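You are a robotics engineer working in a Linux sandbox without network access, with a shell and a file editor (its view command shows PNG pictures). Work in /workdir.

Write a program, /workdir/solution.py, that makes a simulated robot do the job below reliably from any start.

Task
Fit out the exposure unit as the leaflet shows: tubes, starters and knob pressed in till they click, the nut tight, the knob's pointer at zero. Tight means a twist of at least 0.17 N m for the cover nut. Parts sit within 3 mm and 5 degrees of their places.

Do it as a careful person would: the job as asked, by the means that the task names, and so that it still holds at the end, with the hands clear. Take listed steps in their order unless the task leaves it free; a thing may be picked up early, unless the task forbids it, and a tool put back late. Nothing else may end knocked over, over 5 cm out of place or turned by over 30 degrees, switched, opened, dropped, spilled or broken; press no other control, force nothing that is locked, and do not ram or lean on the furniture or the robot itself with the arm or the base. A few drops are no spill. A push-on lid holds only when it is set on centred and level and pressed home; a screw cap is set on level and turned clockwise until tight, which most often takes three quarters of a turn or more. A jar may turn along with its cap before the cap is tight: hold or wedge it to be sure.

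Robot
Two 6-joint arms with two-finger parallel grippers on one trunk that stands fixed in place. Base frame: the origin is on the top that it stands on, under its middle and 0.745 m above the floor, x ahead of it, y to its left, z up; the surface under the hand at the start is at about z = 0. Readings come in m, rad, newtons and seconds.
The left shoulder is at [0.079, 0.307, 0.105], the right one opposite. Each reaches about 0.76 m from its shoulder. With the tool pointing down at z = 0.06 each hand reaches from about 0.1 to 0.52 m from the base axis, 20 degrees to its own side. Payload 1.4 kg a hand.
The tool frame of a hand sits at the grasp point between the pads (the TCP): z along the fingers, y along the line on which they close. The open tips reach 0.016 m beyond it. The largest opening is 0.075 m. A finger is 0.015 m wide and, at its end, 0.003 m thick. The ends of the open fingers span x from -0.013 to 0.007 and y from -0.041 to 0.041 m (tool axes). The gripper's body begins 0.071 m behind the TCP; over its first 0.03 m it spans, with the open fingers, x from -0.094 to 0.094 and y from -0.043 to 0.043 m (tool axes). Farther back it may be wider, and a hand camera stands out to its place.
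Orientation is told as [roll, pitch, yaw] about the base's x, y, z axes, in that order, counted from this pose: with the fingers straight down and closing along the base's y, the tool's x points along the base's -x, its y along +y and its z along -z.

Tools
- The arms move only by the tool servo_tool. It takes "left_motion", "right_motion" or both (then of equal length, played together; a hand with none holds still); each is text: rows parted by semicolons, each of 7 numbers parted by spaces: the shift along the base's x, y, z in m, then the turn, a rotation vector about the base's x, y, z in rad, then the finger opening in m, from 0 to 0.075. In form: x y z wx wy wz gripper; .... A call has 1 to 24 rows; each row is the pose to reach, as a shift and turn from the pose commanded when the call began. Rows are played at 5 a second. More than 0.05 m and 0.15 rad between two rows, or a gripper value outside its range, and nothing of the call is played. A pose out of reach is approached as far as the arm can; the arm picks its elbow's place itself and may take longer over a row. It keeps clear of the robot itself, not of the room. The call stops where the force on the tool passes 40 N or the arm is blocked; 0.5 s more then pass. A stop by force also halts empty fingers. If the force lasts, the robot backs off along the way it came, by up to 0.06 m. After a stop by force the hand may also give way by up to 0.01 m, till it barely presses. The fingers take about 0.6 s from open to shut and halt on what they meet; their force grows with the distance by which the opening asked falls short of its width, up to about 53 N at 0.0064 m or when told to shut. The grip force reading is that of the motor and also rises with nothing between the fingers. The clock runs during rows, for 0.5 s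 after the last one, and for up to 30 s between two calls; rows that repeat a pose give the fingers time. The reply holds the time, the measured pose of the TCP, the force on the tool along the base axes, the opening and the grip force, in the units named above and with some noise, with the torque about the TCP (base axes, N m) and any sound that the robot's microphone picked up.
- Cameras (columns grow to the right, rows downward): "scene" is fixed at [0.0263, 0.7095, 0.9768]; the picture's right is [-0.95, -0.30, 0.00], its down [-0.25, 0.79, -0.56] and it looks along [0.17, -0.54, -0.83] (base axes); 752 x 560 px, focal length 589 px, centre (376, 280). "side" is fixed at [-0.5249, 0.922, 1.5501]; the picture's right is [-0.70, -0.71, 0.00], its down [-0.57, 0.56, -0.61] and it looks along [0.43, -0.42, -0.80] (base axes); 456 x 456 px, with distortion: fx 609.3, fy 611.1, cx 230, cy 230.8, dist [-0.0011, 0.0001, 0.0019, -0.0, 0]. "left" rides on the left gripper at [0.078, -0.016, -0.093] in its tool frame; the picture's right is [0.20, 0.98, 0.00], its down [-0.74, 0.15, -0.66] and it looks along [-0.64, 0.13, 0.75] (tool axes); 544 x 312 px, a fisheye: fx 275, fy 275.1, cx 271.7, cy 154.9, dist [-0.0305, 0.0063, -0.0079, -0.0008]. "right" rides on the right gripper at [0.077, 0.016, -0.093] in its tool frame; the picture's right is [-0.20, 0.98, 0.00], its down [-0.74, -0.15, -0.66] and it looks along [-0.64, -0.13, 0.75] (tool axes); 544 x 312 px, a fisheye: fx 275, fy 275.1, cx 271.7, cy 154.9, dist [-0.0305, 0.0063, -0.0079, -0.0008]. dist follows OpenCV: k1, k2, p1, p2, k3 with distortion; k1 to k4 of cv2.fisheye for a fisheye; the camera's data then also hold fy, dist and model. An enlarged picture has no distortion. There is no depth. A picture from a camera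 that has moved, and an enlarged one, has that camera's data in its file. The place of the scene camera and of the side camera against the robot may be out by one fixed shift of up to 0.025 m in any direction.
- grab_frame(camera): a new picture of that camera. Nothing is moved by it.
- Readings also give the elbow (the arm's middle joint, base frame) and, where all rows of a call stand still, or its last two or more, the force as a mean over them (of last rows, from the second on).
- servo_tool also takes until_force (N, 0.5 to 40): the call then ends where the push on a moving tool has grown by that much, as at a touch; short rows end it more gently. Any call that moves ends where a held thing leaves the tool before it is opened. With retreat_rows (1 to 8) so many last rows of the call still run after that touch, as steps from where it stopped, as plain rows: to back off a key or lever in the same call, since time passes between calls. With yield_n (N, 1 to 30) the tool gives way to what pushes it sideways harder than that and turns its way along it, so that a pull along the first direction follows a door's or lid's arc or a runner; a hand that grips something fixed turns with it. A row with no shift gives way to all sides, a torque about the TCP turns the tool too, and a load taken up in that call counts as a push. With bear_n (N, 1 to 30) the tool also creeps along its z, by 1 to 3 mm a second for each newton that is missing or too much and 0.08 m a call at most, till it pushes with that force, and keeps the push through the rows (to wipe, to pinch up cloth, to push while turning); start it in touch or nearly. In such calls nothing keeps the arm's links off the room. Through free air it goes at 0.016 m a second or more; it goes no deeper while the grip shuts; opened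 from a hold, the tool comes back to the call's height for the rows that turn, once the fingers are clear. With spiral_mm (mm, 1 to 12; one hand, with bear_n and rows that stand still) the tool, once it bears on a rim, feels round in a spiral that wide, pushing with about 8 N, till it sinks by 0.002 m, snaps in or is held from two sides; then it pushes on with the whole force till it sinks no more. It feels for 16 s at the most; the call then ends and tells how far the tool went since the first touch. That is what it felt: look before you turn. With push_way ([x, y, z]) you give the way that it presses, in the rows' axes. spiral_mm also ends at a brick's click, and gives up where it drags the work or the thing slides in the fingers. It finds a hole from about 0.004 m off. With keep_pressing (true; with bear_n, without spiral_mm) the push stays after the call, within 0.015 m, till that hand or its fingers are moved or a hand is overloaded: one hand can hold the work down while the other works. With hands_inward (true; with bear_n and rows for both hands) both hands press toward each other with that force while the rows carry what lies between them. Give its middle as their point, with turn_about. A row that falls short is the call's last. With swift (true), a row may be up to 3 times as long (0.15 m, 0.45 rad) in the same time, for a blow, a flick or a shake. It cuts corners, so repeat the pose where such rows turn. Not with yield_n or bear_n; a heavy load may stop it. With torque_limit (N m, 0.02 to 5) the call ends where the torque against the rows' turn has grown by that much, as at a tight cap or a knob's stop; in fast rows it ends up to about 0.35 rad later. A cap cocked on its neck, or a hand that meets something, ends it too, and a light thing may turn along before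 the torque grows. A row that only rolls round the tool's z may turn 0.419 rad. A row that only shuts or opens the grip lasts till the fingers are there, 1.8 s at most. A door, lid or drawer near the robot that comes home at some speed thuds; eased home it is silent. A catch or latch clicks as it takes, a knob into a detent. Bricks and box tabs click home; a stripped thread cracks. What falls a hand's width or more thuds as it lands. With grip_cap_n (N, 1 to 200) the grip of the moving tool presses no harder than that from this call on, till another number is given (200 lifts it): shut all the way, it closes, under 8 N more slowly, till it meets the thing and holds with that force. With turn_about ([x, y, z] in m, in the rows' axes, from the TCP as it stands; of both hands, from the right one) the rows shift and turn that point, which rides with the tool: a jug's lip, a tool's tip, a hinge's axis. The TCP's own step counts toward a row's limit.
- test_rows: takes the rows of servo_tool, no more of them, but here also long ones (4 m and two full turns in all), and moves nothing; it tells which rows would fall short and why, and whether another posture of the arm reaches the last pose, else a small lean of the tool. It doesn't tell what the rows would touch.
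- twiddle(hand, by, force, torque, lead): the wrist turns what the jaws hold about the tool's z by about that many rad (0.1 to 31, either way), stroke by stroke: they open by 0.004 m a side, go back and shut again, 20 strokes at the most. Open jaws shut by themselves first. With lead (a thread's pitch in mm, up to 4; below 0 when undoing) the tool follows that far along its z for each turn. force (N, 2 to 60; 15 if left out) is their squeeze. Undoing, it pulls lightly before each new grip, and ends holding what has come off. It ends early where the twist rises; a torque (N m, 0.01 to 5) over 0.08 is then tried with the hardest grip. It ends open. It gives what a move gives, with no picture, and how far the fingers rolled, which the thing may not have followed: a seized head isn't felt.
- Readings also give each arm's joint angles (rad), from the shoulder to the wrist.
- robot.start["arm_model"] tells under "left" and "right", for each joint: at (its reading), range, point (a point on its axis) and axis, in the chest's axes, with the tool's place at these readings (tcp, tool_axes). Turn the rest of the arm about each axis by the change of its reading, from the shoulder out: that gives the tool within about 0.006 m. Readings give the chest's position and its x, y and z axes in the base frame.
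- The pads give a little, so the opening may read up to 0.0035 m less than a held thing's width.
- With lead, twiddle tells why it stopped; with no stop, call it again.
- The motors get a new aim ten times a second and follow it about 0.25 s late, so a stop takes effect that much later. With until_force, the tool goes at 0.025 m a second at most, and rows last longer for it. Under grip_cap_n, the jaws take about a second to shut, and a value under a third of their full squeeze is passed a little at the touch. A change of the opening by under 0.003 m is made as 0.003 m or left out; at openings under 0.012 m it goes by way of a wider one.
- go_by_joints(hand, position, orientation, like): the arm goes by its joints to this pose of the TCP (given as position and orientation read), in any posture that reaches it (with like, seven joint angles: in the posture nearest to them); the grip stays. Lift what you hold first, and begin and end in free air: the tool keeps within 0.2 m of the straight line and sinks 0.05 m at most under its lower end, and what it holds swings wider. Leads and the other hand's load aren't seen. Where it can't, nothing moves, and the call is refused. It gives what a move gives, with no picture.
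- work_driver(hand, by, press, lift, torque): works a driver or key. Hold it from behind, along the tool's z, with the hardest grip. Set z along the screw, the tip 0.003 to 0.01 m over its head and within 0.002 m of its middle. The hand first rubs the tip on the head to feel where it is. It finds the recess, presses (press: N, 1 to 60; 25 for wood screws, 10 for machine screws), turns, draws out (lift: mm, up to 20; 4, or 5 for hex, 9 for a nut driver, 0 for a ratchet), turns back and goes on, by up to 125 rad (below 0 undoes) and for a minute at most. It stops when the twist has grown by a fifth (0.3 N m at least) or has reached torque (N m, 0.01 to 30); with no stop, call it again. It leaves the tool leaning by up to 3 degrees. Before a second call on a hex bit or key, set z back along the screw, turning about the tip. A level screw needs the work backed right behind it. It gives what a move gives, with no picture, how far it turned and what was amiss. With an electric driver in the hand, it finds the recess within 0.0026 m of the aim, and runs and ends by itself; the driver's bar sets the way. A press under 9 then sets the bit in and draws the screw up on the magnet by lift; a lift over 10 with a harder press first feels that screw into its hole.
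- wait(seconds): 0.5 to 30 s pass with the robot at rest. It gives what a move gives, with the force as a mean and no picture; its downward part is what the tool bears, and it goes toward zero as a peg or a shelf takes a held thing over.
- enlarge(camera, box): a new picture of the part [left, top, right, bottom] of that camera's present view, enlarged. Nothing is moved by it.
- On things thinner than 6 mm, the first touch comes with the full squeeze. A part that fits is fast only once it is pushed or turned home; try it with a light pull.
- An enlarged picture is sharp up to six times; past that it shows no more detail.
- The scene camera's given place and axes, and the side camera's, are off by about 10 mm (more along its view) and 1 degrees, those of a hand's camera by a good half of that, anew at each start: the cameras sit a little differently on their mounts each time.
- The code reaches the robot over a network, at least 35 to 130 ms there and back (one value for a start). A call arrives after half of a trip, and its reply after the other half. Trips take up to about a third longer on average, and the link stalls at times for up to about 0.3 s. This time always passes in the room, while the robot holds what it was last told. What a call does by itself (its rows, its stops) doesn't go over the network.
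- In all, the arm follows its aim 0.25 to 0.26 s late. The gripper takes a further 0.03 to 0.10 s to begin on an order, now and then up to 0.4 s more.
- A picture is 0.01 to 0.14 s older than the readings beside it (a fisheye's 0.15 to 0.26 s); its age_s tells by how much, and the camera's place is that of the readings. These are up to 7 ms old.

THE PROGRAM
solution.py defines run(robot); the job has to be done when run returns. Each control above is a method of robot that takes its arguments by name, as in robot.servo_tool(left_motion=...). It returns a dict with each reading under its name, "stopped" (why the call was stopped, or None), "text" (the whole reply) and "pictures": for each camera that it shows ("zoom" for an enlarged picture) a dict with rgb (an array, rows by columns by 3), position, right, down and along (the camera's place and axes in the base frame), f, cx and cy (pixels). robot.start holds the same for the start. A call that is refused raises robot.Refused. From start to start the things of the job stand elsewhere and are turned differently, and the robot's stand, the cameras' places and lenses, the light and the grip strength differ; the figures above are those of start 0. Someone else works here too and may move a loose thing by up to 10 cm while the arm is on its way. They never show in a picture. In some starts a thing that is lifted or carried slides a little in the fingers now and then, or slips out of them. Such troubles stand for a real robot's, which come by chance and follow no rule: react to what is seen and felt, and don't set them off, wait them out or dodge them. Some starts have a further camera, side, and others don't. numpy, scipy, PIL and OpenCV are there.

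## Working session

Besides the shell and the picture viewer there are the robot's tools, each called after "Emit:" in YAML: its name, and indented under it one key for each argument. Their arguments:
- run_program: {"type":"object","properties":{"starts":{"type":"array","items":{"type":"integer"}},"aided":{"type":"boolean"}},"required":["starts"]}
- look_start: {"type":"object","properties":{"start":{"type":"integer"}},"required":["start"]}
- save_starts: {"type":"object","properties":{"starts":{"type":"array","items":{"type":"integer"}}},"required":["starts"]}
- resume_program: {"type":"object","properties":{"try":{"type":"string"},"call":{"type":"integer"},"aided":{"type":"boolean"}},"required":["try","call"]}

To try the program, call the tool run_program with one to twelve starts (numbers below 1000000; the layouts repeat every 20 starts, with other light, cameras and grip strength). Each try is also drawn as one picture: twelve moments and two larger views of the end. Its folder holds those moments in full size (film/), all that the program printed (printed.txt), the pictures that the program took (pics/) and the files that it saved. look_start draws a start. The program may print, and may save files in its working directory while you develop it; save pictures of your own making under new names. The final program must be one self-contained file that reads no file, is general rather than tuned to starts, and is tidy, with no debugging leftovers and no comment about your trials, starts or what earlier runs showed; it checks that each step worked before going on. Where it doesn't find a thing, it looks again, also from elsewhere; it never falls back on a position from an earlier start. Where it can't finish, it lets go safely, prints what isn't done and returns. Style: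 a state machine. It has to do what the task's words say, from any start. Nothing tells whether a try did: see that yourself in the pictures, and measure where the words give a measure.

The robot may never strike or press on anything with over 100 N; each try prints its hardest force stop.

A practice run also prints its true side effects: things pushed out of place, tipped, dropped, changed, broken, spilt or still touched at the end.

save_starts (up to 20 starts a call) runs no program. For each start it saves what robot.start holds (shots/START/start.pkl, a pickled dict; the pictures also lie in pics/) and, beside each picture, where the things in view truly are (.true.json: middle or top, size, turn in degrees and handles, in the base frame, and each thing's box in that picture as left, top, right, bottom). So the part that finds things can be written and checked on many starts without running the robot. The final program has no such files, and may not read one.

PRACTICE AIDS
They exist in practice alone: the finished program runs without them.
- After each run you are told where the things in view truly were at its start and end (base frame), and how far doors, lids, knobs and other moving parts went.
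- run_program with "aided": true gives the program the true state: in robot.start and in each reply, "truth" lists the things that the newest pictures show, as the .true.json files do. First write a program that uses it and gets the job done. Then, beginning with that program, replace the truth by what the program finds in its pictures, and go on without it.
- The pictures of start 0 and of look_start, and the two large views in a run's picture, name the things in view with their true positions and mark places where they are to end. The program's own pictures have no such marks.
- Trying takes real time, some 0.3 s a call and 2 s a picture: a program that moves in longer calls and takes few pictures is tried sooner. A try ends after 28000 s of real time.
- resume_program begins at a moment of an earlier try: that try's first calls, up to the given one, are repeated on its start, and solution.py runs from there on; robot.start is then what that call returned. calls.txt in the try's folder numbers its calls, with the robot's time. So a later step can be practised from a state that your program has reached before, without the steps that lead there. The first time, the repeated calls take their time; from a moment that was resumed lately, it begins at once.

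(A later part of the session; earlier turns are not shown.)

```bash
cd /workdir && cat src/g_skills.py
```

```text
# ---------------------------------------------------------------- looking about

KNOWN = np.zeros((6, 6))
SIGHT = unit(np.array([0, -0.25, 1]))
ATTITUDES = combine(spins(24), np.array([pose(R=DOWN @ rot((a * DEG, b * DEG, 0))) for a in range(-30, 31, 15) for b in range(-30, 31, 15)]))
AROUND = np.r_[np.eye(3), -np.eye(3)]


class Part:
    """A part as far as it is known: its pose, the covariance of that, and its seat once it is in."""

    def __init__(self, kind, T, cov):
        self.kind, self.T, self.cov, self.seat = kind, T, cov, None


class Bench:
    """The two arms and the parts, and the skills to get about and to look."""

    def __init__(self, robot):
        self.robot, self.parts = robot, []
        self.arms = [Arm(robot, "left"), Arm(robot, "right")]

    def bodies(self, without=None):
        return [(UNIT, pose()), (TUBE_REST, pose()), *[(part.kind.shape, part.T) for part in self.parts if part is not without]]

    def other(self, arm):
        return self.arms[arm is self.arms[0]]

    def terrain(self, arm, without=None):
        """What this arm has to keep clear of while the other one is parked."""
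        other = self.other(arm)
        fixed = [(shape, pose()) for shape in (BOARD, LEAFLET, WALLS)] + [(STAND, arm.base)]
        pieces = [apply(T, P) for shape, T in fixed + self.bodies(without) for P in shape.pieces]
        limbs = (arm_points(other, other.parked)[:, None] + 0.045 * AROUND).reshape(-1, 3)
        return Terrain(pieces + [np.vstack([apply(other.tool_at(other.parked), hand_points(WIDE)[1]), limbs])])

    def travel(self, arm, goal):
        """Takes the arm to these joint angles, with the other one out of the way."""
        for mover, target in ((self.other(arm), self.other(arm).parked), (arm, goal)):
            if not np.abs(mover.links - target).max() < (0.003 if mover is arm else 0.1):
                for links in route(mover, self.terrain(mover, mover.held), target):
                    mover.go(links, 0.12 if mover.held else 0.18)

    def viewpoint(self, arm, target, distance, roll=None):
        """The cost and the joint angles of a pose from which the hand's camera has a free, steep view of the target."""
        tools = np.concatenate([ATTITUDES] * 3)
        reach = distance * np.repeat((1, 0.85, 1.25), len(ATTITUDES))
        tools[:, :3, 3] = target - np.einsum("nij,nj->ni", tools[:, :3, :3], apply(arm.mount, reach[:, None] * SIGHT))
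        terrain, links, eyes = self.terrain(arm), arm.links_for(tools), (tools @ arm.mount)[:, :3, 3]
        cost = rate(arm, terrain, tools, WIDE, 0) + 3 * np.abs(np.log(reach / distance)) - 5 * unit(eyes - target)[:, 2]
        cost += np.interp(terrain.clearance(apply_all(tools, hand_points(WIDE)[0][::9])), (0.02, 0.05), (2, 0), left=np.inf)
        cost += 0.1 * np.abs(links - arm.links).sum(1) + (0 if roll is None else 2 * np.abs(links[:, 5] - roll))
        for k in np.argsort(cost)[:60]:
            free = cast([(UNIT, pose())], eyes[k], unit(target - eyes[k])[None])[0][0] > reach[k] - 0.02
            if np.isfinite(cost[k]) and free:
                return cost[k], links[k]
        return np.inf, None

    def look_at(self, target, distance, arms=None, roll=None):
        """Points a hand's camera at the target; gives that arm, or None if neither can."""
        options = [(*self.viewpoint(arm, np.array(target), distance, roll), arm) for arm in arms or self.arms]
        _, links, arm = min(options, key=lambda option: option[0])
        if links is None:
            return None
        if arm.opening < WIDE:
            arm.opening = WIDE if self.terrain(arm).clearance(apply(arm.tool, hand_points(WIDE)[0])) > 0.02 else arm.opening
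        self.travel(arm, links)
        if arm.opening < WIDE:
            arm.set_fingers(WIDE)
        return arm

    def see(self, arm, view, shape, T, cov, others, carried=False, alike=0.55):
        """The pose of a shape that is expected at T, or None if the view does not show it there."""
        fit = locate(view, shape, T, arm.doubt(T, cov, carried), others)
        if fit.support < 0.45 or fit.points < 12 or likeness(view, shape, fit.T, others)[0] < alike:
            return None
        return arm.learn(view, T, cov, fit, carried)

    def see_fingers(self, arm):
        """Finds out how the camera sits on the hand."""
        view = arm.photo(apply(arm.tool, [(0, side * (arm.width / 2 + 0.012), z) for side in (-1, 1) for z in (-0.03, 0.025)]))
        view.cover = []
        return self.see(arm, view, hand_shape(arm.width, shown=2), arm.tool, KNOWN, [], carried=True, alike=0) is not None

    def see_unit(self, arm, view):
        held = [(arm.held.kind.shape, arm.tool @ arm.grip)] if arm.held else []
        return self.see(arm, view, UNIT, pose(), KNOWN, self.bodies(arm.held)[1:] + held, alike=0) is not None

    def see_part(self, arm, part):
        view = arm.photo(apply(part.T, part.kind.shape.points * (1 + 0.012 / part.kind.radius)))
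        T = self.see(arm, view, part.kind.shape, part.T, part.cov, self.bodies(part))
        if T is not None:
            part.T, part.cov = T, spread((0.0015, 0.0015, 0.0007), (1, 1, 2))
        return T is not None

    def see_held(self, arm, view):
        """Finds out how the part sits in the fingers, even if it has slid there."""
        part, T = arm.held, arm.tool @ arm.grip
        about, others = lever(T[:3, 3] - arm.tool[:3, 3]), self.bodies(part)
        for slide, swing in ((0.001, 2.5), (0.005, 10)):
            cov = about @ spread((slide, 0.0003, slide), (1.5, swing, swing if part.kind.round else 1), arm.tool[:3, :3]) @ about.T
            seen = self.see(arm, view, part.kind.shape, T, cov, others, carried=True)
            if seen is not None:
                arm.grip = inv(arm.tool) @ seen
                return True
        return False

    def missing(self):
        return [kind for kind in KINDS if sum(part.kind is kind for part in self.parts) < len(kind.seats)]

    def note(self, arm, kind, fit):
        """Adds a part that was found, unless it is known already."""
        T, cov = settled(kind, fit.T, arm.lens.T[:3, 3], self.terrain(arm))
        fresh = all(norm(T[:3, 3] - part.T[:3, 3]) > 0.014 for part in self.parts if part.kind is kind)
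        if fresh and on_table(T[:3, 3]):
            self.parts.append(Part(kind, T, cov))
        return fresh

    def scan(self, arm, levels):
        """Looks for the missing parts from where the arm is; gives the places that deserve a closer look."""
        view, leads = arm.photo(), []
        furniture = [(LEAFLET, pose()), (STAND, arm.base)]
        for kind in reversed(self.missing()):
            for level in levels if kind.mark is None else ():
                while kind in self.missing():
                    view.blank_out(furniture + self.bodies()[2:] + self.bodies()[:1] * (level == 0))
                    fit = find_large(view, kind, level, self.bodies())
                    if fit is None or not self.note(arm, kind, fit):
                        break
            view.blank_out(furniture + self.bodies()[2:])
            for uv in spots(view, kind.mark, 2.5e-5, 1.5e-3)[:6] if kind.mark else ():
                ray, eye = view.rays(uv), view.T[:3, 3]
                level = max(eye[2] + ray[2] * cast([*self.bodies(), (BOARD, pose())], eye, ray[None])[0][0], TABLE)
                place = view.on_level(uv, level + 0.014)
                known = any(norm(place - part.T[:3, 3]) < 0.016 for part in self.parts if part.kind is kind)
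                if kind in self.missing() and on_table(place) and not known:
                    near = norm(place - eye) < 0.42
                    fit = near and find_small(arm.photo(place + 0.036 * AROUND), kind, place, level, self.bodies())
                    if fit:
                        self.note(arm, kind, fit)
                    else:
                        leads.append((kind, place))
        return leads


# ---------------------------------------------------------------- handling

class Hands(Bench):
    """The skills to take parts and to fit them."""

    def take(self, part, move, trusting):
        arm, kind = move.arm, part.kind

        def tool(height):
            return raised(kind.nearest(part.T, move.start) @ move.grip, height)

        self.travel(arm, arm.links_for(tool(0.05)))
        arm.set_fingers(move.width + SPARE)
        for height in (0.02, 0.0):
            if not self.see_part(arm, part) and not trusting:
                raise Trouble(f"the {kind.name} is not where it was")
            arm.slide(tool(height))
        arm.home_in(tool(0), apply(tool(0), EZ * 0.01), np.array([0.0013, 0.0013, 0.001, 0.03, 0.03, 0.03]), tries=4)
        off = gap(inv(tool(0)) @ arm.tool, pose()) * (1, 0, 1, 0, 1, 0)
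        arm.set_fingers(0)
        if not -0.005 < arm.width - move.width < 0.003:
            raise Trouble(f"the fingers missed the {kind.name}")
        arm.held, arm.grip = part, inv(move.grip @ pose(off[:3], rot(off[3:])))
        arm.bear()
        arm.slide(raised(arm.tool, 0.04))
        self.check_hold(arm, move)

    def check_hold(self, arm, move, points=np.zeros((0, 3))):
        """Makes sure that the part is still held, and how; the picture takes in the points as well."""
        kind = arm.held.kind
        view = arm.photo(np.vstack([apply(arm.tool @ arm.grip, kind.shape.points * (1 + 0.008 / kind.radius)), points]))
        if len(points):
            self.see_unit(arm, view)
        if arm.width < move.width - 0.005 or not self.see_held(arm, view) and kind.weight < 1:
            raise Trouble(f"the {kind.name} has slipped in the fingers")

    def let_go(self, arm):
        part, arm.held = arm.held, None
        part.T, part.cov = arm.tool @ arm.grip, spread((0.003, 0.003, 0.002), 4)
        arm.bear()
        arm.relax()
        arm.set_fingers(min(arm.width + SPARE, WIDE))
        arm.go(lifted(arm, arm.links, 0.045), 0.06)

    def put_down(self, arm, T):
        part, kind = arm.held, arm.held.kind
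        self.travel(arm, arm.links_for(raised(T, 0.03) @ inv(arm.grip)))
        self.see_held(arm, arm.photo(apply(arm.tool @ arm.grip, kind.shape.points * 1.4)))
        T = kind.nearest(T, arm.tool @ arm.grip)
        arm.slide(raised(T, 0.006) @ inv(arm.grip))
        arm.grope([raised(T, -0.002) @ inv(arm.grip)])
        self.let_go(arm)
        R = turn_onto(T[:3, 2], EZ) @ T[:3, :3] if T[2, 2] > 0.8 else T[:3, :3]
        part.T = kind.resting(R, *part.T[:2, 3], apply(T, kind.shape.points)[:, 2].min())
        part.cov = spread((0.004, 0.004, 0.0007), (1, 1, 4))

    def clear(self, arm):
        """After a mishap: puts down what the hand still holds, or else opens it, and lifts it clear."""
        if arm.held and arm.width > 0.001:
            kind, terrain = arm.held.kind, self.terrain(arm, arm.held)
            sites, cost = rest_sites(terrain, kind, 3000)
            sites = np.array([T @ turn for T in sites for turn in kind.turns[::4]])
            cost = np.repeat(cost, len(kind.turns[::4])) + rate(arm, terrain, sites @ inv(arm.grip), arm.width + SPARE, 0.03)
            cost += 8 * norm(sites[:, :3, 3] - arm.tool[:3, 3], axis=1) + CHANCE.random(len(cost))
            arm.bear()
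            if np.isfinite(cost.min()):
                return self.put_down(arm, sites[cost.argmin()])
        if arm.held:
            self.let_go(arm)
        elif arm.opening < WIDE:
            arm.set_fingers(min(arm.width + SPARE, WIDE))
            arm.go(lifted(arm, arm.links, 0.03), 0.06)

    def offset(self, arm, seat):
        """How far the held part is from its seat."""
        now = arm.tool @ arm.grip
        return gap(now, arm.held.kind.nearest(seat, now))

    def line_up(self, move, seat):
        """Brings the held part over its seat, just above where it will first touch."""
        arm, kind = move.arm, move.arm.held.kind
        height = kind.entry + (0.012 if kind.guides else 0.003)
        self.travel(arm, arm.links_for(raised(seat, kind.lift) @ inv(arm.grip)))
        self.see_unit(arm, arm.photo())
        corners = (apply(seat, kind.shape.points)[::7, None] + 0.025 * AROUND).reshape(-1, 3)
        turn = 0.0007 / max(kind.radius, 0.025)
        tolerance = np.array([0.0005, 0.0005, 0.0015, 2 * turn, 2 * turn, 0.1 if kind in (STARTER, NUT) else turn])
        for attempt in range(3):
            self.check_hold(arm, move, corners)
            goal = raised(kind.nearest(seat, arm.tool @ arm.grip), height)
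            if attempt == 0:
                arm.slide(goal @ inv(arm.grip))
            elif kind.guides:
                break
            else:
                arm.home_in(goal @ inv(arm.grip), goal[:3, 3], tolerance, tries=4)

    def ease_in(self, arm, seat):
        """Dips one side of the held part past each rim, slides that side against the wall and lowers the other."""
        kind, now = arm.held.kind, arm.tool @ arm.grip
        seat, poses = kind.nearest(seat, now), []
        extent = np.abs(kind.shape.points @ seat[:3, :3].T).max(0)
        for height, axes, dip in kind.guides:
            side = axes * np.where(now[:3, 3] > arm.tool[:3, 3], 1, -1)
            tilt = np.cross(EZ, side * dip / extent)
            steps = [(height + dip * axes.sum() + 0.002, -0.003, tilt), (height, -0.003, tilt), (height, 0.005, tilt),
                     (max(height - dip, kind.drop), 0.005, 0 * tilt)]
            poses += [moved(seat, z * EZ + shift * side, turn) for z, shift, turn in steps]
        poses.append(raised(seat, kind.drop - 0.001))
        arm.grope([T @ inv(arm.grip) for T in poses])

    def insert(self, move):
        arm, kind = move.arm, move.arm.held.kind
        seat = raised(move.end, -kind.drop)
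        self.line_up(move, seat)
        if kind.guides:
            self.ease_in(arm, seat)
        else:
            arm.grope([raised(kind.nearest(seat, arm.tool @ arm.grip), max(kind.entry - 0.008, 0)) @ inv(arm.grip)])
            if self.offset(arm, seat)[2] > kind.entry - 0.003:
                arm.feel(8, 4)
        return self.offset(arm, seat)

    def press_home(self, arm):
        """Presses the held part down until it clicks, and a little more."""
        arm.heard.clear()
        for force in (12, 18, 23, 28, 32):
            clicked = bool({"snap", "click"} & set(arm.heard))
            arm.push(force)
            if clicked:
                break
        arm.push(0)
        return bool({"snap", "click"} & set(arm.heard)) and arm.heard[-1] != "pop"
```

```bash
cd /workdir && cat src/h_job.py src/devtail.py expC.py
```

```text
# ---------------------------------------------------------------- the job

SWEEP = [(-0.13, -0.27), (-0.11, -0.47), (0.12, -0.41), (0.05, -0.23), (-0.11, 0.33), (0.13, 0.38), (-0.18, 0.0)]
WIDER = [(x, y) for y in np.arange(-0.55, 0.56, 0.22) for x in (-0.25, -0.04, 0.15)]


class Job(Hands):
    """The state machine. Each state is a method that gives the next one."""

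    def __init__(self, robot):
        super().__init__(robot)
        self.part = self.move = self.lost = None
        self.setbacks, self.ready = [], False

    def run(self):
        state = self.set_up
        while state:
            try:
                state = state()
            except (Trouble, self.robot.Refused) as trouble:
                print(f"Setback: {trouble}.")
                self.setbacks.append(self.next_kind())
                state = self.recover if len(self.setbacks) < 30 else None
        self.report()

    def next_kind(self):
        return next((kind for kind in KINDS if self.free_seats(kind)), None)

    def free_seats(self, kind):
        return [seat for seat in kind.seats if not any(part.seat is seat for part in self.parts)]

    def report(self):
        undone = [f"{kind.name} ({len(self.free_seats(kind))})" for kind in KINDS if self.free_seats(kind)]
        print("Not fitted: " + ", ".join(undone) if undone else "The exposure unit is fitted out.")

    def set_up(self):
        for arm in self.arms:
            arm.go(arm.parked)
            self.see_fingers(arm)
        for y in (0.15, -0.1, 0.4):
            for arm in self.arms:
                arm.base = pose((-0.35, -y, TABLE))
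            arm = self.look_at((0, 0, 0.03), 0.27)
            fit = arm and find_unit(arm.photo())
            if fit:
                for each in self.arms:
                    each.base = inv(pose(fit.T[:3, 3] * (1, 1, 0), yaw=yaw_of(fit.T))) @ each.base
                self.calibrate(arm)
                self.calibrate(self.other(arm))
                self.ready = True
                return self.survey
        raise Trouble("the unit was not found")

    def calibrate(self, arm):
        seen = 0
        for roll, y in ((0, 0), (1.3, -0.08), (-1.3, -0.08), (0.6, 0.05), (-0.6, -0.04)):
            if seen < 3 and self.look_at((0, y, 0.03), 0.24, [arm], roll):
                seen += self.see_unit(arm, arm.photo())
                self.see_fingers(arm)
        if seen < 2:
            raise Trouble(f"the {arm.name} camera does not show the unit")

    def survey(self):
        """Looks for the missing parts: first where one was lost, then all over the table."""
        leads, near = [], [] if self.lost is None else [self.lost[:2, 3]]
        wider = sorted(WIDER, key=lambda place: norm(place - near[0])) if near else WIDER
        for places, levels in ((near, (0, 0.035)), (leads, (0,)), (() if near else SWEEP, (0,)), (leads, (0,)), (wider, (0, 0.035)), (leads, (0,))):
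            for place in list(places)[-20:]:
                arm = self.missing() and self.look_at((*place, 0.01), 0.3)
                if arm:
                    leads += [lead[:2] for _, lead in self.scan(arm, levels)]
        return self.choose

    def choose(self):
        """Takes up the next step of the leaflet, with the part of its kind that is easiest to fit."""
        kind, plans, self.part = self.next_kind(), [], None
        if kind is None:
            return self.finish
        for part in sorted((p for p in self.parts if p.kind is kind and p.seat is None), key=lambda p: -p.T[2, 2]):
            terrains = [self.terrain(arm, part) for arm in self.arms]
            move = Move(self.arms, terrains, kind, kind.tidy(part.T), self.free_seats(kind), min(self.setbacks.count(kind), 2))
            plans.append((move.cost, move, part))
            if move.cost < 4:
                break
        if not plans:
            raise Trouble(f"no {kind.name} was found")
        cost, self.move, self.part = min(plans, key=lambda plan: plan[0])
        if not np.isfinite(cost):
            raise Trouble(f"no way was found to grip the {kind.name}")
        return self.fetch

    def fetch(self):
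        confirmed = self.lost is not None and norm(self.part.T[:3, 3] - self.lost[:3, 3]) < 0.008
        self.lost = None
        self.take(self.part, self.move, trusting=confirmed)
        return self.shift if self.move.seat is None else self.seat

    def shift(self):
        """Puts the part where it can be gripped better."""
        self.put_down(self.move.arm, self.move.end)
        return self.choose

    def seat(self):
        arm, kind = self.move.arm, self.part.kind
        for _ in range(4):
            height = self.insert(self.move)[2]
            if height < min(kind.entry - 0.003, kind.drop + 0.007):
                return self.tighten if kind is NUT else self.press if kind.press else self.release
            arm.relax()
            arm.slide(raised(arm.tool, kind.lift - height), 0.04)
        raise Trouble(f"the {kind.name} does not go in")

    def press(self):
        if not self.press_home(self.move.arm):
            raise Trouble(f"the {self.part.kind.name} did not click")
        return self.release

    def tighten(self):
        arm = self.move.arm
        for _ in range(2):
            arm.call("twiddle", hand=arm.name, by=12, lead=1.0, torque=0.25)
        arm.aim, arm.brace = arm.q.copy(), np.zeros(6)
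        return self.release

    def release(self):
        self.let_go(self.move.arm)
        return self.check

    def check(self):
        """Makes sure by eye that the part sits in its seat."""
        part, arm, seat = self.part, self.move.arm, raised(self.move.end, -self.part.kind.drop)
        for attempt in range(2):
            if attempt:
                self.look_at(seat[:3, 3], 0.2 + part.kind.radius / 2, [arm])
            part.T, part.cov = part.kind.nearest(seat, part.T), spread(0.003, 3)
            if self.see_unit(arm, arm.photo()) and self.see_part(arm, part):
                off = gap(part.T, part.kind.nearest(seat, part.T))
                if norm(off[:3]) < 0.0025 and norm(off[3:]) < 3.5 * DEG:
                    part.T, part.seat = part.kind.nearest(seat, part.T), self.move.seat
                    return self.choose
        raise Trouble(f"the {part.kind.name} does not sit in its place")

    def recover(self):
        """Frees the hands, and looks anew for the part that gave trouble."""
        for arm in self.arms:
            self.clear(arm)
        if self.setbacks.count(self.next_kind()) > 5:
            return self.finish
        if self.part in self.parts and self.part.seat is None:
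            self.parts.remove(self.part)
            self.lost = self.part.T
        return self.survey if self.ready else self.set_up

    def finish(self):
        for arm in self.arms:
            self.travel(arm, arm.parked)


def run(robot):
    Job(robot).run()


# ======================= dev only
import pickle, time, traceback
from PIL import Image
np.set_printoptions(precision=4, suppress=True, linewidth=200)
LOG = open('log.txt', 'w'); STATE = dict(n=0, k=0, truth=None, t=0)
def log(*a): print('[%d]' % STATE['n'], *a, file=LOG, flush=True)
def mm(v): return '(' + ' '.join('%.1f' % (x * 1000) for x in np.ravel(v)) + ')'
def e6(v): return mm(v[:3]) + '(' + ' '.join('%.1f' % (x / DEG) for x in v[3:]) + ')'
NAMES = {'reflector': REFLECTOR, 'ultraviolet tube': TUBE, 'lamp starter': STARTER, 'timer cover': COVER, 'cover nut': NUT, 'timer knob': KNOB, 'framed pane': PANE}
class Spy:
    def __init__(s, robot): s.robot = robot; s.start = robot.start; s.Refused = robot.Refused
    def __getattr__(s, name):
        def f(**kw):
            STATE['n'] += 1
            try: r = getattr(s.robot, name)(**kw)
            except s.robot.Refused as e: log('REFUSED', name, e); raise
            if r.get('truth'): STATE['truth'] = r['truth']
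            STATE['t'] = r.get('t', STATE['t'])
            extra = [l for l in r['text'].split('\n') if l.strip() and not l.startswith(('t:', 'left_', 'right_', 'chest', 'left joints', 'right joints', 'stops so far'))]
            if name not in ('enlarge', 'grab_frame') and (extra or r['stopped']): log('  TEXT', name, {k: v for k, v in kw.items() if 'motion' not in k}, r['stopped'], extra)
            return r
        return f
def overlay(view, bodies, others=()):
    im = view.rgb.copy()
    for sh, T, col in bodies:
        o = Outline(view, sh, T, others, 4)
        for u, v in view.project(apply(T, o.P)): cv2.circle(im, (int(round(u)), int(round(v))), 0, col, -1)
    return im
_locate = locate
def locate(view, shape, T, cov, others=(), **kw):
    t0 = time.process_time(); fit = _locate(view, shape, T, cov, others, **kw)
    name = 'unit' if shape is UNIT else next((k.name.replace(' ', '') for k in KINDS if k.shape is shape), 'hand')
    STATE['k'] += 1; tag = 'f%04d_%03d_%s' % (STATE['n'], STATE['k'], name)
    log('  fit', tag, 'sup %.2f n %d' % (fit.support, fit.points), 'moved', e6(gap(fit.T, T)), 'pri', mm(np.sqrt(np.diag(cov))[:3]), 'post', mm(np.sqrt(np.diag(fit.cov))[:3]))
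    Image.fromarray(overlay(view, [(shape, fit.T, (255, 0, 255))], others)).save(tag + '.jpg', quality=88)
    return fit
_home = Arm.home_in
def home_in(self, T, point, tol, **kw):
    n0 = STATE['n']; e0 = lever(point - T[:3, 3]) @ gap(T, self.tool); w = _home(self, T, point, tol, **kw)
    log('  home', self.name, e6(e0), '->', e6(lever(point - T[:3, 3]) @ gap(T, self.tool)), 'in', STATE['n'] - n0); return w
Arm.home_in = home_in
_slide = Arm.slide
def slide(self, T, *a, **kw):
    d = gap(T, self.tool); r = _slide(self, T, *a, **kw); log('  slide', self.name, e6(d), 'left', e6(gap(T, self.tool)), 'F', self.force); return r
Arm.slide = slide
_fingers = Arm.set_fingers
def set_fingers(self, *a, **kw):
    T = self.tool; r = _fingers(self, *a, **kw); log('  fingers', self.name, a, 'width %.4f' % self.width, r[self.name + '_grip_force'], 'moved', e6(gap(self.tool, T))); return r
Arm.set_fingers = set_fingers
TRACE = []
_call = Arm.call
def call(self, control, **kw):
    e = dict(n=STATE['n'] + 1, name=self.name, control=control, kw=kw, aim0=self.aim.copy(), brace0=self.brace.copy(), q0=self.q.copy(), load=self.load.copy(), held=self.held and self.held.kind.name)
    r = _call(self, control, **kw); e.update(q=self.q.copy(), force=self.force, stopped=r['stopped'], text=r['text']); TRACE.append(e); return r
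Arm.call = call
def true_parts(things, U):
    out = []
    for t in things:
        k = NAMES.get(t['name'])
        if not k: continue
        c = np.array(t['centre']) - U; y = np.radians(t['yaw'])
        if k is TUBE: R = rot(EZ * y) @ LYING
        elif k in (STARTER, NUT) and t['tilt'] > 45: R = rot(EZ * (y - np.pi / 2)) @ LYING
        else: R = rot(EZ * (y + np.pi / 2))
        out.append(Part(k, pose(c, R), spread((0.003, 0.003, 0.0007), (1, 1, 4))))
    return out
def nearest_truth(part, T, U):
    c = [t for t in STATE['truth'] or [] if NAMES.get(t['name']) is part.kind]
    if not c: return 'no truth'
    t = min(c, key=lambda t: norm(np.array(t['centre']) - U - T[:3, 3]))
    return 'truth-est %s yaw %s tilt %s' % (mm(np.array(t['centre']) - U - T[:3, 3]), t['yaw'], t['tilt'])

def traced(cls, name, after=None):
    f = getattr(cls, name)
    def g(self, *a, **kw):
        r = f(self, *a, **kw)
        after(self, r, *a, **kw); return r
    setattr(cls, name, g)
def truth_all(): return STATE['truth'] or []
def tru(self, part, T=None):
    return nearest_truth(part, part.T if T is None else T, STATE['U']) if 'U' in STATE else ''
def held_off(a):
    j = STATE['job']
    if not (a.held and j.move and j.move.seat is not None): return ''
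    return e6(j.offset(a, raised(j.move.end, -a.held.kind.drop)))
traced(Arm, 'grope', lambda a, r, *_: log('  GROPE', held_off(a), 'F', a.force))
traced(Arm, 'feel', lambda a, r, *_: log('  FEEL', held_off(a), 'F', a.force))
traced(Arm, 'push', lambda a, r, f: log('  PUSH', f, held_off(a), 'F', a.force))
traced(Hands, 'check_hold', lambda j, r, a, *_: log('  HOLD', held_off(a), 'grip', e6(gap(inv(j.move.grip @ a.grip), pose())), tru(j, a.held, a.tool @ a.grip)))
traced(Bench, 'note', lambda j, r, a, k, fit: r and log(' NOTE', k.name, mm(j.parts[-1].T[:3, 3]), 'up %.2f' % j.parts[-1].T[2, 2], 'sup %.2f' % fit.support, tru(j, j.parts[-1])))
traced(Bench, 'look_at', lambda j, r, t, *a, **k: log(' LOOK', mm(t), r and r.name))
def state_log(name):
    f = getattr(Job, name)
    def g(self):
        STATE['job'] = self; m = self.move
        log('STATE', name, 't %.0f cpu %.0f' % (STATE['t'], time.process_time()), *([self.part.kind.name, m.arm.name, 'cost %.1f' % m.cost, mm(m.start[:3, 3]), '->', mm(m.end[:3, 3]), 'grip', mm(m.grip[:3, 3]), 'z', (m.end @ m.grip)[:3, 2]] if name == 'fetch' else []))
        try: r = f(self)
        except Exception as e:
            log('TROUBLE', repr(e))
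            if not isinstance(e, (Trouble, self.robot.Refused)): log(traceback.format_exc())
            raise
        finally:
            if name == 'check': log(' RESULT', self.part.kind.name, tru(self, self.part, raised(m.end, -self.part.kind.drop)))
        return r
    setattr(Job, name, g)
for _n in ('set_up', 'survey', 'choose', 'fetch', 'shift', 'seat', 'press', 'tighten', 'release', 'check', 'recover', 'finish'): state_log(_n)
def run(robot):
    th = robot.start.get('truth')
    if th: STATE['U'] = np.array([t for t in th if t['name'] == 'exposure unit'][0]['centre']) * (1, 1, 0) + (0, 0, 0.009)
    Job(Spy(robot)).run()
    print('calls', STATE['n'], 't %.0f cpu %.0f' % (STATE['t'], time.process_time()))
# experiment: no retries after trouble; go on with the next part; deliberate offsets for some starters
def recover(self):
    log('STATE recover')
    for arm in self.arms:
        try: self.clear(arm)
        except Trouble as e: log('TROUBLE in clear', e); arm.held = None; arm.bear(); arm.set_fingers(min(arm.width + 0.012, WIDE))
    kind = self.next_kind()
    if not self.ready: return None
    if self.setbacks.count(kind) > 1 or 'sit in its' in STATE.get('why', ''):
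        p = self.part or Part(kind, kind.seats[0], KNOWN)
        if p not in self.parts: self.parts.append(p)
        p.seat = self.free_seats(kind)[0] if self.part is None or self.move.seat is None else self.move.seat; log('SKIP', kind.name); return self.choose
    if self.part in self.parts and self.part.seat is None: self.parts.remove(self.part); self.lost = self.part.T
    return self.survey
Job.recover = recover
_T = Trouble.__init__
def _ti(self, why): _T(self, why); STATE['why'] = why
Trouble.__init__ = _ti
_lu = Hands.line_up
def line_up(self, move, seat):
    k = move.arm.held.kind
    if k is STARTER and len(self.free_seats(k)) in (1, 3) and STATE.get('offd') is not move:
        STATE['offd'] = move; a = CHANCE.uniform(0, 6.28); seat = moved(seat, 0.0018 * np.array([np.cos(a), np.sin(a), 0])); log('  OFFSET')
    _lu(self, move, seat)
Hands.line_up = line_up
```

```bash
cd /workdir && ls runs | tail -8 && for s in 0 16; do echo "=== $s"; grep -nE "STATE (fetch|tighten)|TROUBLE|SKIP|RESULT|TEXT" runs/010_start$s/log.txt | cut -c1-260; done
```

```text
009_start2
009_start3
009_start4
009_start6
009_start7
010_start0
010_start16
010_start9
=== 0
60:[96] STATE fetch t 332 cpu 132 reflector right cost 2.6 (142.6 -399.0 12.0) -> (0.0 41.0 18.0) grip (0.0 22.8 9.4) z [ 0.      0.4067 -0.9135]
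86:[122]  RESULT reflector truth-est (-1.0 1.0 0.0) yaw -90.0 tilt 0
88:[122] STATE fetch t 395 cpu 138 tube left cost 0.3 (-129.4 326.1 19.6) -> (-29.0 41.0 27.0) grip (8.9 0.0 1.3) z [ 0.148  -0.1392 -0.9791]
91:[126] TROUBLE Trouble('the left arm cannot reach there')
99:[133] STATE fetch t 420 cpu 142 tube left cost 0.7 (-57.4 326.1 15.6) -> (-29.0 41.0 27.0) grip (9.0 0.0 0.0) z [ 0.1494 -0.     -0.9888]
122:[157]   TEXT servo_tool {} None ['heard: snap']
135:[170] TROUBLE Trouble('the tube does not sit in its place')
136:[170]  RESULT tube truth-est (-0.0 -0.0 1.0) yaw 90.0 tilt 11
139:[172] SKIP tube
141:[172] STATE fetch t 497 cpu 148 tube left cost 0.7 (-128.4 327.9 18.5) -> (67.0 41.0 27.0) grip (9.0 0.0 0.0) z [ 0.1494  0.     -0.9888]
144:[176] TROUBLE Trouble('the left arm cannot reach there')
148:[180] SKIP tube
150:[180] STATE fetch t 512 cpu 149 tube left cost 0.9 (-93.3 326.3 17.8) -> (29.0 41.0 27.0) grip (9.0 0.0 0.0) z [ 0.1494 -0.     -0.9888]
172:[201]   TEXT servo_tool {} None ['heard: snap']
184:[211]  RESULT tube truth-est (-0.0 -0.0 1.0) yaw 90.0 tilt 9
186:[211] STATE fetch t 568 cpu 154 tube left cost 1.2 (-166.7 325.7 14.5) -> (-67.0 41.0 27.0) grip (8.7 0.0 2.5) z [ 0.     -0.2756 -0.9613]
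189:[216] TROUBLE Trouble('the left arm cannot reach there')
193:[220] SKIP tube
195:[220] STATE fetch t 591 cpu 156 starter right cost 0.2 (-83.9 -328.9 14.2) -> (24.0 -122.0 25.5) grip (2.5 0.0 18.7) z [ 0.2662  0.0713 -0.9613]
221:[247]   TEXT servo_tool {'bear_n': 8, 'spiral_mm': 4, 'push_way': [0, 0, -1]} None ['the right tool went since the first touch: [-0.0004, -0.0001, 0.0]']
238:[267]   TEXT servo_tool {'bear_n': 8, 'spiral_mm': 4, 'push_way': [0, 0, -1]} None ['the right tool went since the first touch: [-0.0004, 0.0, 0.0]']
249:[279]   TEXT servo_tool {} stopped in row 3 (right hand): the arm was blocked (hand on something outside); the commanded pose is now the measured one ['stopped in row 3 (right hand): the arm was blocked (hand on something outside); the commanded pose is no
250:[279] TROUBLE Trouble('the right arm was stopped: stopped in row 3 (right hand): the arm was blocked (hand on something outside); the commanded pose is now the measured one')
264:[303] STATE fetch t 772 cpu 173 starter right cost 0.3 (-80.8 -211.3 17.0) -> (24.0 -122.0 25.5) grip (2.5 0.0 18.7) z [ 0.2662  0.0713 -0.9613]
290:[328]   TEXT servo_tool {'bear_n': 8, 'spiral_mm': 4, 'push_way': [0, 0, -1]} None ['the right tool went since the first touch: [0.0, 0.0005, -0.0002]']
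293:[329]   TEXT servo_tool {} None ['heard: snap']
302:[336]  RESULT starter truth-est (-0.0 0.0 0.5) yaw -67.0 tilt 0
304:[336] STATE fetch t 842 cpu 187 starter right cost 7.3 (-40.5 -307.3 10.6) -> (-106.7 -219.5 18.2) grip (-8.8 0.0 16.6) z [ 0.7027 -0.1538 -0.6947]
321:[360] STATE fetch t 899 cpu 190 starter right cost 0.4 (-104.1 -223.2 17.0) -> (-24.0 -122.0 25.5) grip (-4.8 0.0 17.6) z [ 0.5299  0.     -0.848 ]
348:[389]   TEXT servo_tool {'bear_n': 8, 'spiral_mm': 4, 'push_way': [0, 0, -1]} None ['the right tool went since the first touch: [0.0003, 0.0009, -0.0002]']
365:[408]   TEXT servo_tool {'bear_n': 8, 'spiral_mm': 4, 'push_way': [0, 0, -1]} stopped in row 4 (right hand): it sank and bears again, or is held from two sides; the commanded pose is now the measured one ['the right tool went since the first touch: [0.0013
369:[410]   TEXT servo_tool {} None ['heard: snap']
378:[417]  RESULT starter truth-est (1.0 1.0 0.5) yaw -151.0 tilt 0
380:[417] STATE fetch t 1004 cpu 209 starter right cost 7.3 (-92.7 -460.4 10.6) -> (-122.8 -210.5 18.2) grip (-9.5 0.0 15.5) z [ 0.7965  0.0583 -0.6018]
397:[439] STATE fetch t 1060 cpu 212 starter left cost 0.5 (-121.9 -211.8 17.0) -> (-69.0 -122.0 25.5) grip (-2.5 0.0 18.7) z [ 0.2756  0.     -0.9613]
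408:[456] TROUBLE Trouble('the starter has slipped in the fingers')
416:[465] SKIP starter
418:[465] STATE fetch t 1108 cpu 221 starter right cost 13.3 (-80.6 -368.9 7.3) -> (56.6 -375.5 10.7) grip (11.9 1.7 0.0) z [ 0.0542 -0.1282 -0.9903]
435:[484] STATE fetch t 1150 cpu 228 starter right cost 7.6 (57.2 -376.7 10.7) -> (7.9 -442.2 18.2) grip (-7.9 0.0 17.6) z [ 0.1641 -0.6075 -0.7771]
452:[503] STATE fetch t 1194 cpu 232 starter right cost 0.9 (7.0 -442.9 17.0) -> (69.0 -122.0 25.5) grip (-2.5 0.0 18.7) z [ 0.2756  0.     -0.9613]
479:[531]   TEXT servo_tool {'bear_n': 8, 'spiral_mm': 4, 'push_way': [0, 0, -1]} None ['the right tool went since the first touch: [-0.0001, -0.0003, 0.0001]']
495:[550]   TEXT servo_tool {} None ['heard: snap']
501:[554]   TEXT servo_tool {} stopped in row 3 (right hand): the arm was blocked; the commanded pose is now the measured one ['stopped in row 3 (right hand): the arm was blocked; the commanded pose is now the measured one']
502:[554] TROUBLE Trouble('the right arm was stopped: stopped in row 3 (right hand): the arm was blocked; the commanded pose is now the measured one')
505:[559]   TEXT servo_tool {} None ['heard: pop']
510:[566] SKIP starter
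512:[566] STATE fetch t 1316 cpu 240 timer cover right cost 0.9 (58.7 -216.7 13.0) -> (0.0 -122.0 60.0) grip (35.5 0.0 13.7) z [ 0.2756  0.     -0.9613]
538:[592]   TEXT servo_tool {'bear_n': 8, 'spiral_mm': 4, 'push_way': [0, 0, -1]} None ['the right tool went since the first touch: [0.0014, -0.0003, -0.0017]']
555:[611]   TEXT servo_tool {'bear_n': 8, 'spiral_mm': 4, 'push_way': [0, 0, -1]} stopped in row 4 (right hand): it sank and bears again, or is held from two sides; the commanded pose is now the measured one ['the right tool went since the first touch: [0.0001
565:[619] TROUBLE Trouble('the timer cover does not sit in its place')
566:[619]  RESULT timer cover truth-est (-3.0 -1.0 0.0) yaw -91.0 tilt 0
569:[621] SKIP timer cover
571:[621] TROUBLE Trouble('no way was found to grip the nut')
578:[628] TROUBLE Trouble('no way was found to grip the nut')
580:[628] SKIP nut
582:[628] TROUBLE Trouble('no way was found to grip the knob')
588:[632] TROUBLE Trouble('no way was found to grip the knob')
590:[632] SKIP knob
592:[632] STATE fetch t 1458 cpu 269 pane left cost 1.6 (174.4 367.2 9.0) -> (0.0 41.0 60.0) grip (89.0 4.1 13.8) z [ 0.     -0.4067 -0.9135]
628:[670]  RESULT pane truth-est (-2.0 -0.0 0.0) yaw 89.0 tilt 0
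=== 16
62:[103] STATE fetch t 358 cpu 137 reflector right cost 8.7 (105.5 -450.7 13.2) -> (-243.2 -173.3 12.0) grip (0.0 -2.8 9.4) z [-0.2285  0.3365 -0.9135]
79:[123] STATE fetch t 403 cpu 141 reflector left cost 0.7 (-243.7 -174.7 12.0) -> (0.0 41.0 18.0) grip (0.0 -1.0 9.9) z [-0.     -0.1392 -0.9903]
105:[153]  RESULT reflector truth-est (-1.0 -1.0 0.0) yaw 90.0 tilt 0
107:[153] STATE fetch t 463 cpu 146 tube left cost 0.6 (-128.5 330.3 22.1) -> (-29.0 41.0 27.0) grip (8.9 0.0 1.3) z [ 0.148  -0.1392 -0.9791]
110:[158] TROUBLE Trouble('the left arm cannot reach there')
136:[215] STATE fetch t 633 cpu 161 tube left cost 0.4 (-92.4 330.7 22.0) -> (-29.0 41.0 27.0) grip (9.0 0.0 0.0) z [ 0.1494  0.     -0.9888]
156:[234]   TEXT servo_tool {} None ['heard: snap']
165:[240] TROUBLE Trouble('the tube did not click')
167:[241]   TEXT servo_tool {} None ['heard: pop']
172:[249] SKIP tube
174:[249] STATE fetch t 699 cpu 165 tube left cost 0.5 (-164.8 330.3 21.3) -> (67.0 41.0 27.0) grip (8.7 0.0 -2.5) z [ 0.1436 -0.2756 -0.9505]
177:[253] TROUBLE Trouble('the tube is not where it was')
180:[255] SKIP tube
182:[255] STATE fetch t 710 cpu 166 tube left cost 1.5 (-53.8 337.6 13.2) -> (29.0 41.0 27.0) grip (8.9 0.0 49.3) z [ 0.     -0.1392 -0.9903]
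185:[258] TROUBLE Trouble('the left arm cannot reach there')
188:[260] SKIP tube
190:[260] STATE fetch t 718 cpu 167 tube left cost 1.4 (-130.6 327.1 14.6) -> (-67.0 41.0 27.0) grip (8.9 0.0 1.3) z [ 0.     -0.1392 -0.9903]
193:[263] TROUBLE Trouble('the left arm cannot reach there')
196:[265] SKIP tube
198:[265] STATE fetch t 726 cpu 177 starter right cost 7.0 (-113.8 -244.6 10.6) -> (-7.6 -346.7 18.2) grip (-7.9 0.0 17.6) z [-0.0539  0.627  -0.7771]
215:[287] STATE fetch t 778 cpu 181 starter left cost 0.3 (-9.1 -346.3 17.0) -> (-24.0 -122.0 25.5) grip (-3.7 0.0 18.2) z [ 0.3929 -0.1053 -0.9135]
241:[319]   TEXT servo_tool {'bear_n': 8, 'spiral_mm': 4, 'push_way': [0, 0, -1]} None ['the left tool went since the first touch: [-0.0001, 0.0004, -0.0001]']
258:[339]   TEXT servo_tool {'bear_n': 8, 'spiral_mm': 4, 'push_way': [0, 0, -1]} None ['the left tool went since the first touch: [0.0002, 0.0006, 0.0001]']
275:[359]   TEXT servo_tool {'bear_n': 8, 'spiral_mm': 4, 'push_way': [0, 0, -1]} None ['the left tool went since the first touch: [0.0001, 0.0006, 0.0001]']
292:[379]   TEXT servo_tool {'bear_n': 8, 'spiral_mm': 4, 'push_way': [0, 0, -1]} None ['the left tool went since the first touch: [0.0008, 0.0005, 0.0002]']
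295:[381] TROUBLE Trouble('the starter does not go in')
324:[450] STATE fetch t 1159 cpu 206 starter left cost 0.4 (-174.9 -123.5 17.0) -> (-69.0 -122.0 25.5) grip (2.5 0.0 18.7) z [ 0.2756 -0.     -0.9613]
350:[480]   TEXT servo_tool {'bear_n': 8, 'spiral_mm': 4, 'push_way': [0, 0, -1]} None ['the left tool went since the first touch: [-0.0002, 0.0, 0.0]']
367:[499]   TEXT servo_tool {'bear_n': 8, 'spiral_mm': 4, 'push_way': [0, 0, -1]} None ['the left tool went since the first touch: [-0.0004, -0.0001, 0.0]']
378:[509]   TEXT servo_tool {} stopped in row 6 (left hand): the force on the tool passed its limit at 40 N (the readings are from after the stop); the commanded pose is now the measured one ['stopped in row 6 (left hand): the force on the tool passed its limi
379:[509] TROUBLE Trouble('the left arm was stopped: stopped in row 6 (left hand): the force on the tool passed its limit at 40 N (the readings are from after the stop); the commanded pose is now the measured one')
386:[519] SKIP starter
388:[519] STATE fetch t 1306 cpu 226 starter right cost 11.3 (-79.7 -368.4 10.6) -> (-19.0 -394.9 19.1) grip (-10.1 0.0 14.3) z [-0.2629  0.7541 -0.6018]
399:[530] TROUBLE Trouble('the starter has slipped in the fingers')
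404:[538]   TEXT servo_tool {} stopped in row 8 (right hand): the force on the tool passed its limit at 40 N (the readings are from after the stop); the commanded pose is now the measured one ['stopped in row 8 (right hand): the force on the tool passed its li
405:[538] TROUBLE in clear the right arm was stopped: stopped in row 8 (right hand): the force on the tool passed its limit at 40 N (the readings are from after the stop); the commanded pose is now the measured one
407:[539] SKIP starter
409:[539] STATE fetch t 1353 cpu 236 starter right cost 13.0 (-96.0 -422.0 10.6) -> (-105.7 -312.9 10.7) grip (11.5 -3.3 0.0) z [ 0.0062  0.2756 -0.9613]
426:[562] STATE fetch t 1398 cpu 244 starter right cost 6.8 (-107.1 -312.9 10.7) -> (-124.7 -319.1 18.2) grip (-8.8 0.0 16.6) z [ 0.6383 -0.3318 -0.6947]
443:[580] STATE fetch t 1441 cpu 247 starter left cost 0.8 (-125.6 -318.7 17.0) -> (24.0 -122.0 25.5) grip (2.5 0.0 18.7) z [ 0.2662 -0.0713 -0.9613]
470:[605]   TEXT servo_tool {} None ['heard: snap']
479:[612]  RESULT starter truth-est (2.0 0.0 0.5) yaw 166.0 tilt 0
481:[612] TROUBLE Trouble('no starter was found')
485:[616] SKIP starter
487:[616] STATE fetch t 1502 cpu 253 timer cover left cost 1.3 (61.7 -215.5 13.0) -> (0.0 -122.0 60.0) grip (33.2 0.0 12.6) z [ 0.5299  0.     -0.848 ]
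571:[671]   TEXT servo_tool {'bear_n': 8, 'spiral_mm': 4, 'push_way': [0, 0, -1]} None ['the left tool went since the first touch: [-0.0003, 0.0001, 0.0046]']
574:[673] TROUBLE Trouble('the timer cover does not go in')
586:[687] STATE fetch t 1625 cpu 277 timer cover left cost 1.5 (81.1 -262.4 13.0) -> (0.0 -122.0 60.0) grip (33.2 0.0 12.6) z [ 0.5299  0.     -0.848 ]
658:[763]   TEXT servo_tool {'bear_n': 8, 'spiral_mm': 4, 'push_way': [0, 0, -1]} None ['the left tool went since the first touch: [-0.0003, -0.0001, 0.0013]']
661:[765] TROUBLE Trouble('the timer cover does not go in')
668:[776] SKIP timer cover
670:[776] STATE fetch t 1772 cpu 290 nut left cost 0.7 (-165.9 -282.9 8.2) -> (0.0 -122.0 63.0) grip (0.0 0.0 12.0) z [ 0.  0. -1.]
696:[809]   TEXT servo_tool {'bear_n': 8, 'spiral_mm': 4, 'push_way': [0, 0, -1]} None ['the left tool went since the first touch: [0.0003, 0.0005, 0.0002]']
713:[826] STATE tighten t 1861 cpu 298
714:[827]   TEXT twiddle {'hand': 'left', 'by': 12, 'lead': 1.0, 'torque': 0.25} the arm has no room for the strokes ['fingers rolled: 0.908', 'strokes: 5', 'stopped: the arm has no room for the strokes']
715:[828]   TEXT twiddle {'hand': 'left', 'by': 12, 'lead': 1.0, 'torque': 0.25} the arm has no room for the strokes ['fingers rolled: 0.052', 'strokes: 3', 'stopped: the arm has no room for the strokes']
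725:[838] TROUBLE Trouble('the nut does not sit in its place')
726:[838]  RESULT nut truth-est (2.0 0.0 6.0) yaw -157.0 tilt 0
729:[840] SKIP nut
731:[840] STATE fetch t 1957 cpu 300 knob right cost 0.5 (-175.9 -390.7 9.0) -> (-56.0 -122.0 64.0) grip (-5.1 -1.4 10.5) z [ 0.5119  0.1372 -0.848 ]
742:[851] TROUBLE Trouble('the knob has slipped in the fingers')
752:[863] STATE fetch t 2009 cpu 306 knob right cost 0.4 (-142.8 -389.1 9.0) -> (-56.0 -122.0 64.0) grip (-2.9 -2.9 11.1) z [ 0.2876  0.2876 -0.9135]
785:[896] TROUBLE Trouble('the knob did not click')
791:[905] SKIP knob
793:[905] STATE fetch t 2081 cpu 313 pane left cost 1.7 (138.2 363.3 9.0) -> (0.0 41.0 60.0) grip (34.1 113.0 13.8) z [ 0.4067 -0.     -0.9135]
819:[930]  RESULT pane truth-est (1.0 -1.0 0.0) yaw -90.0 tilt 0
```

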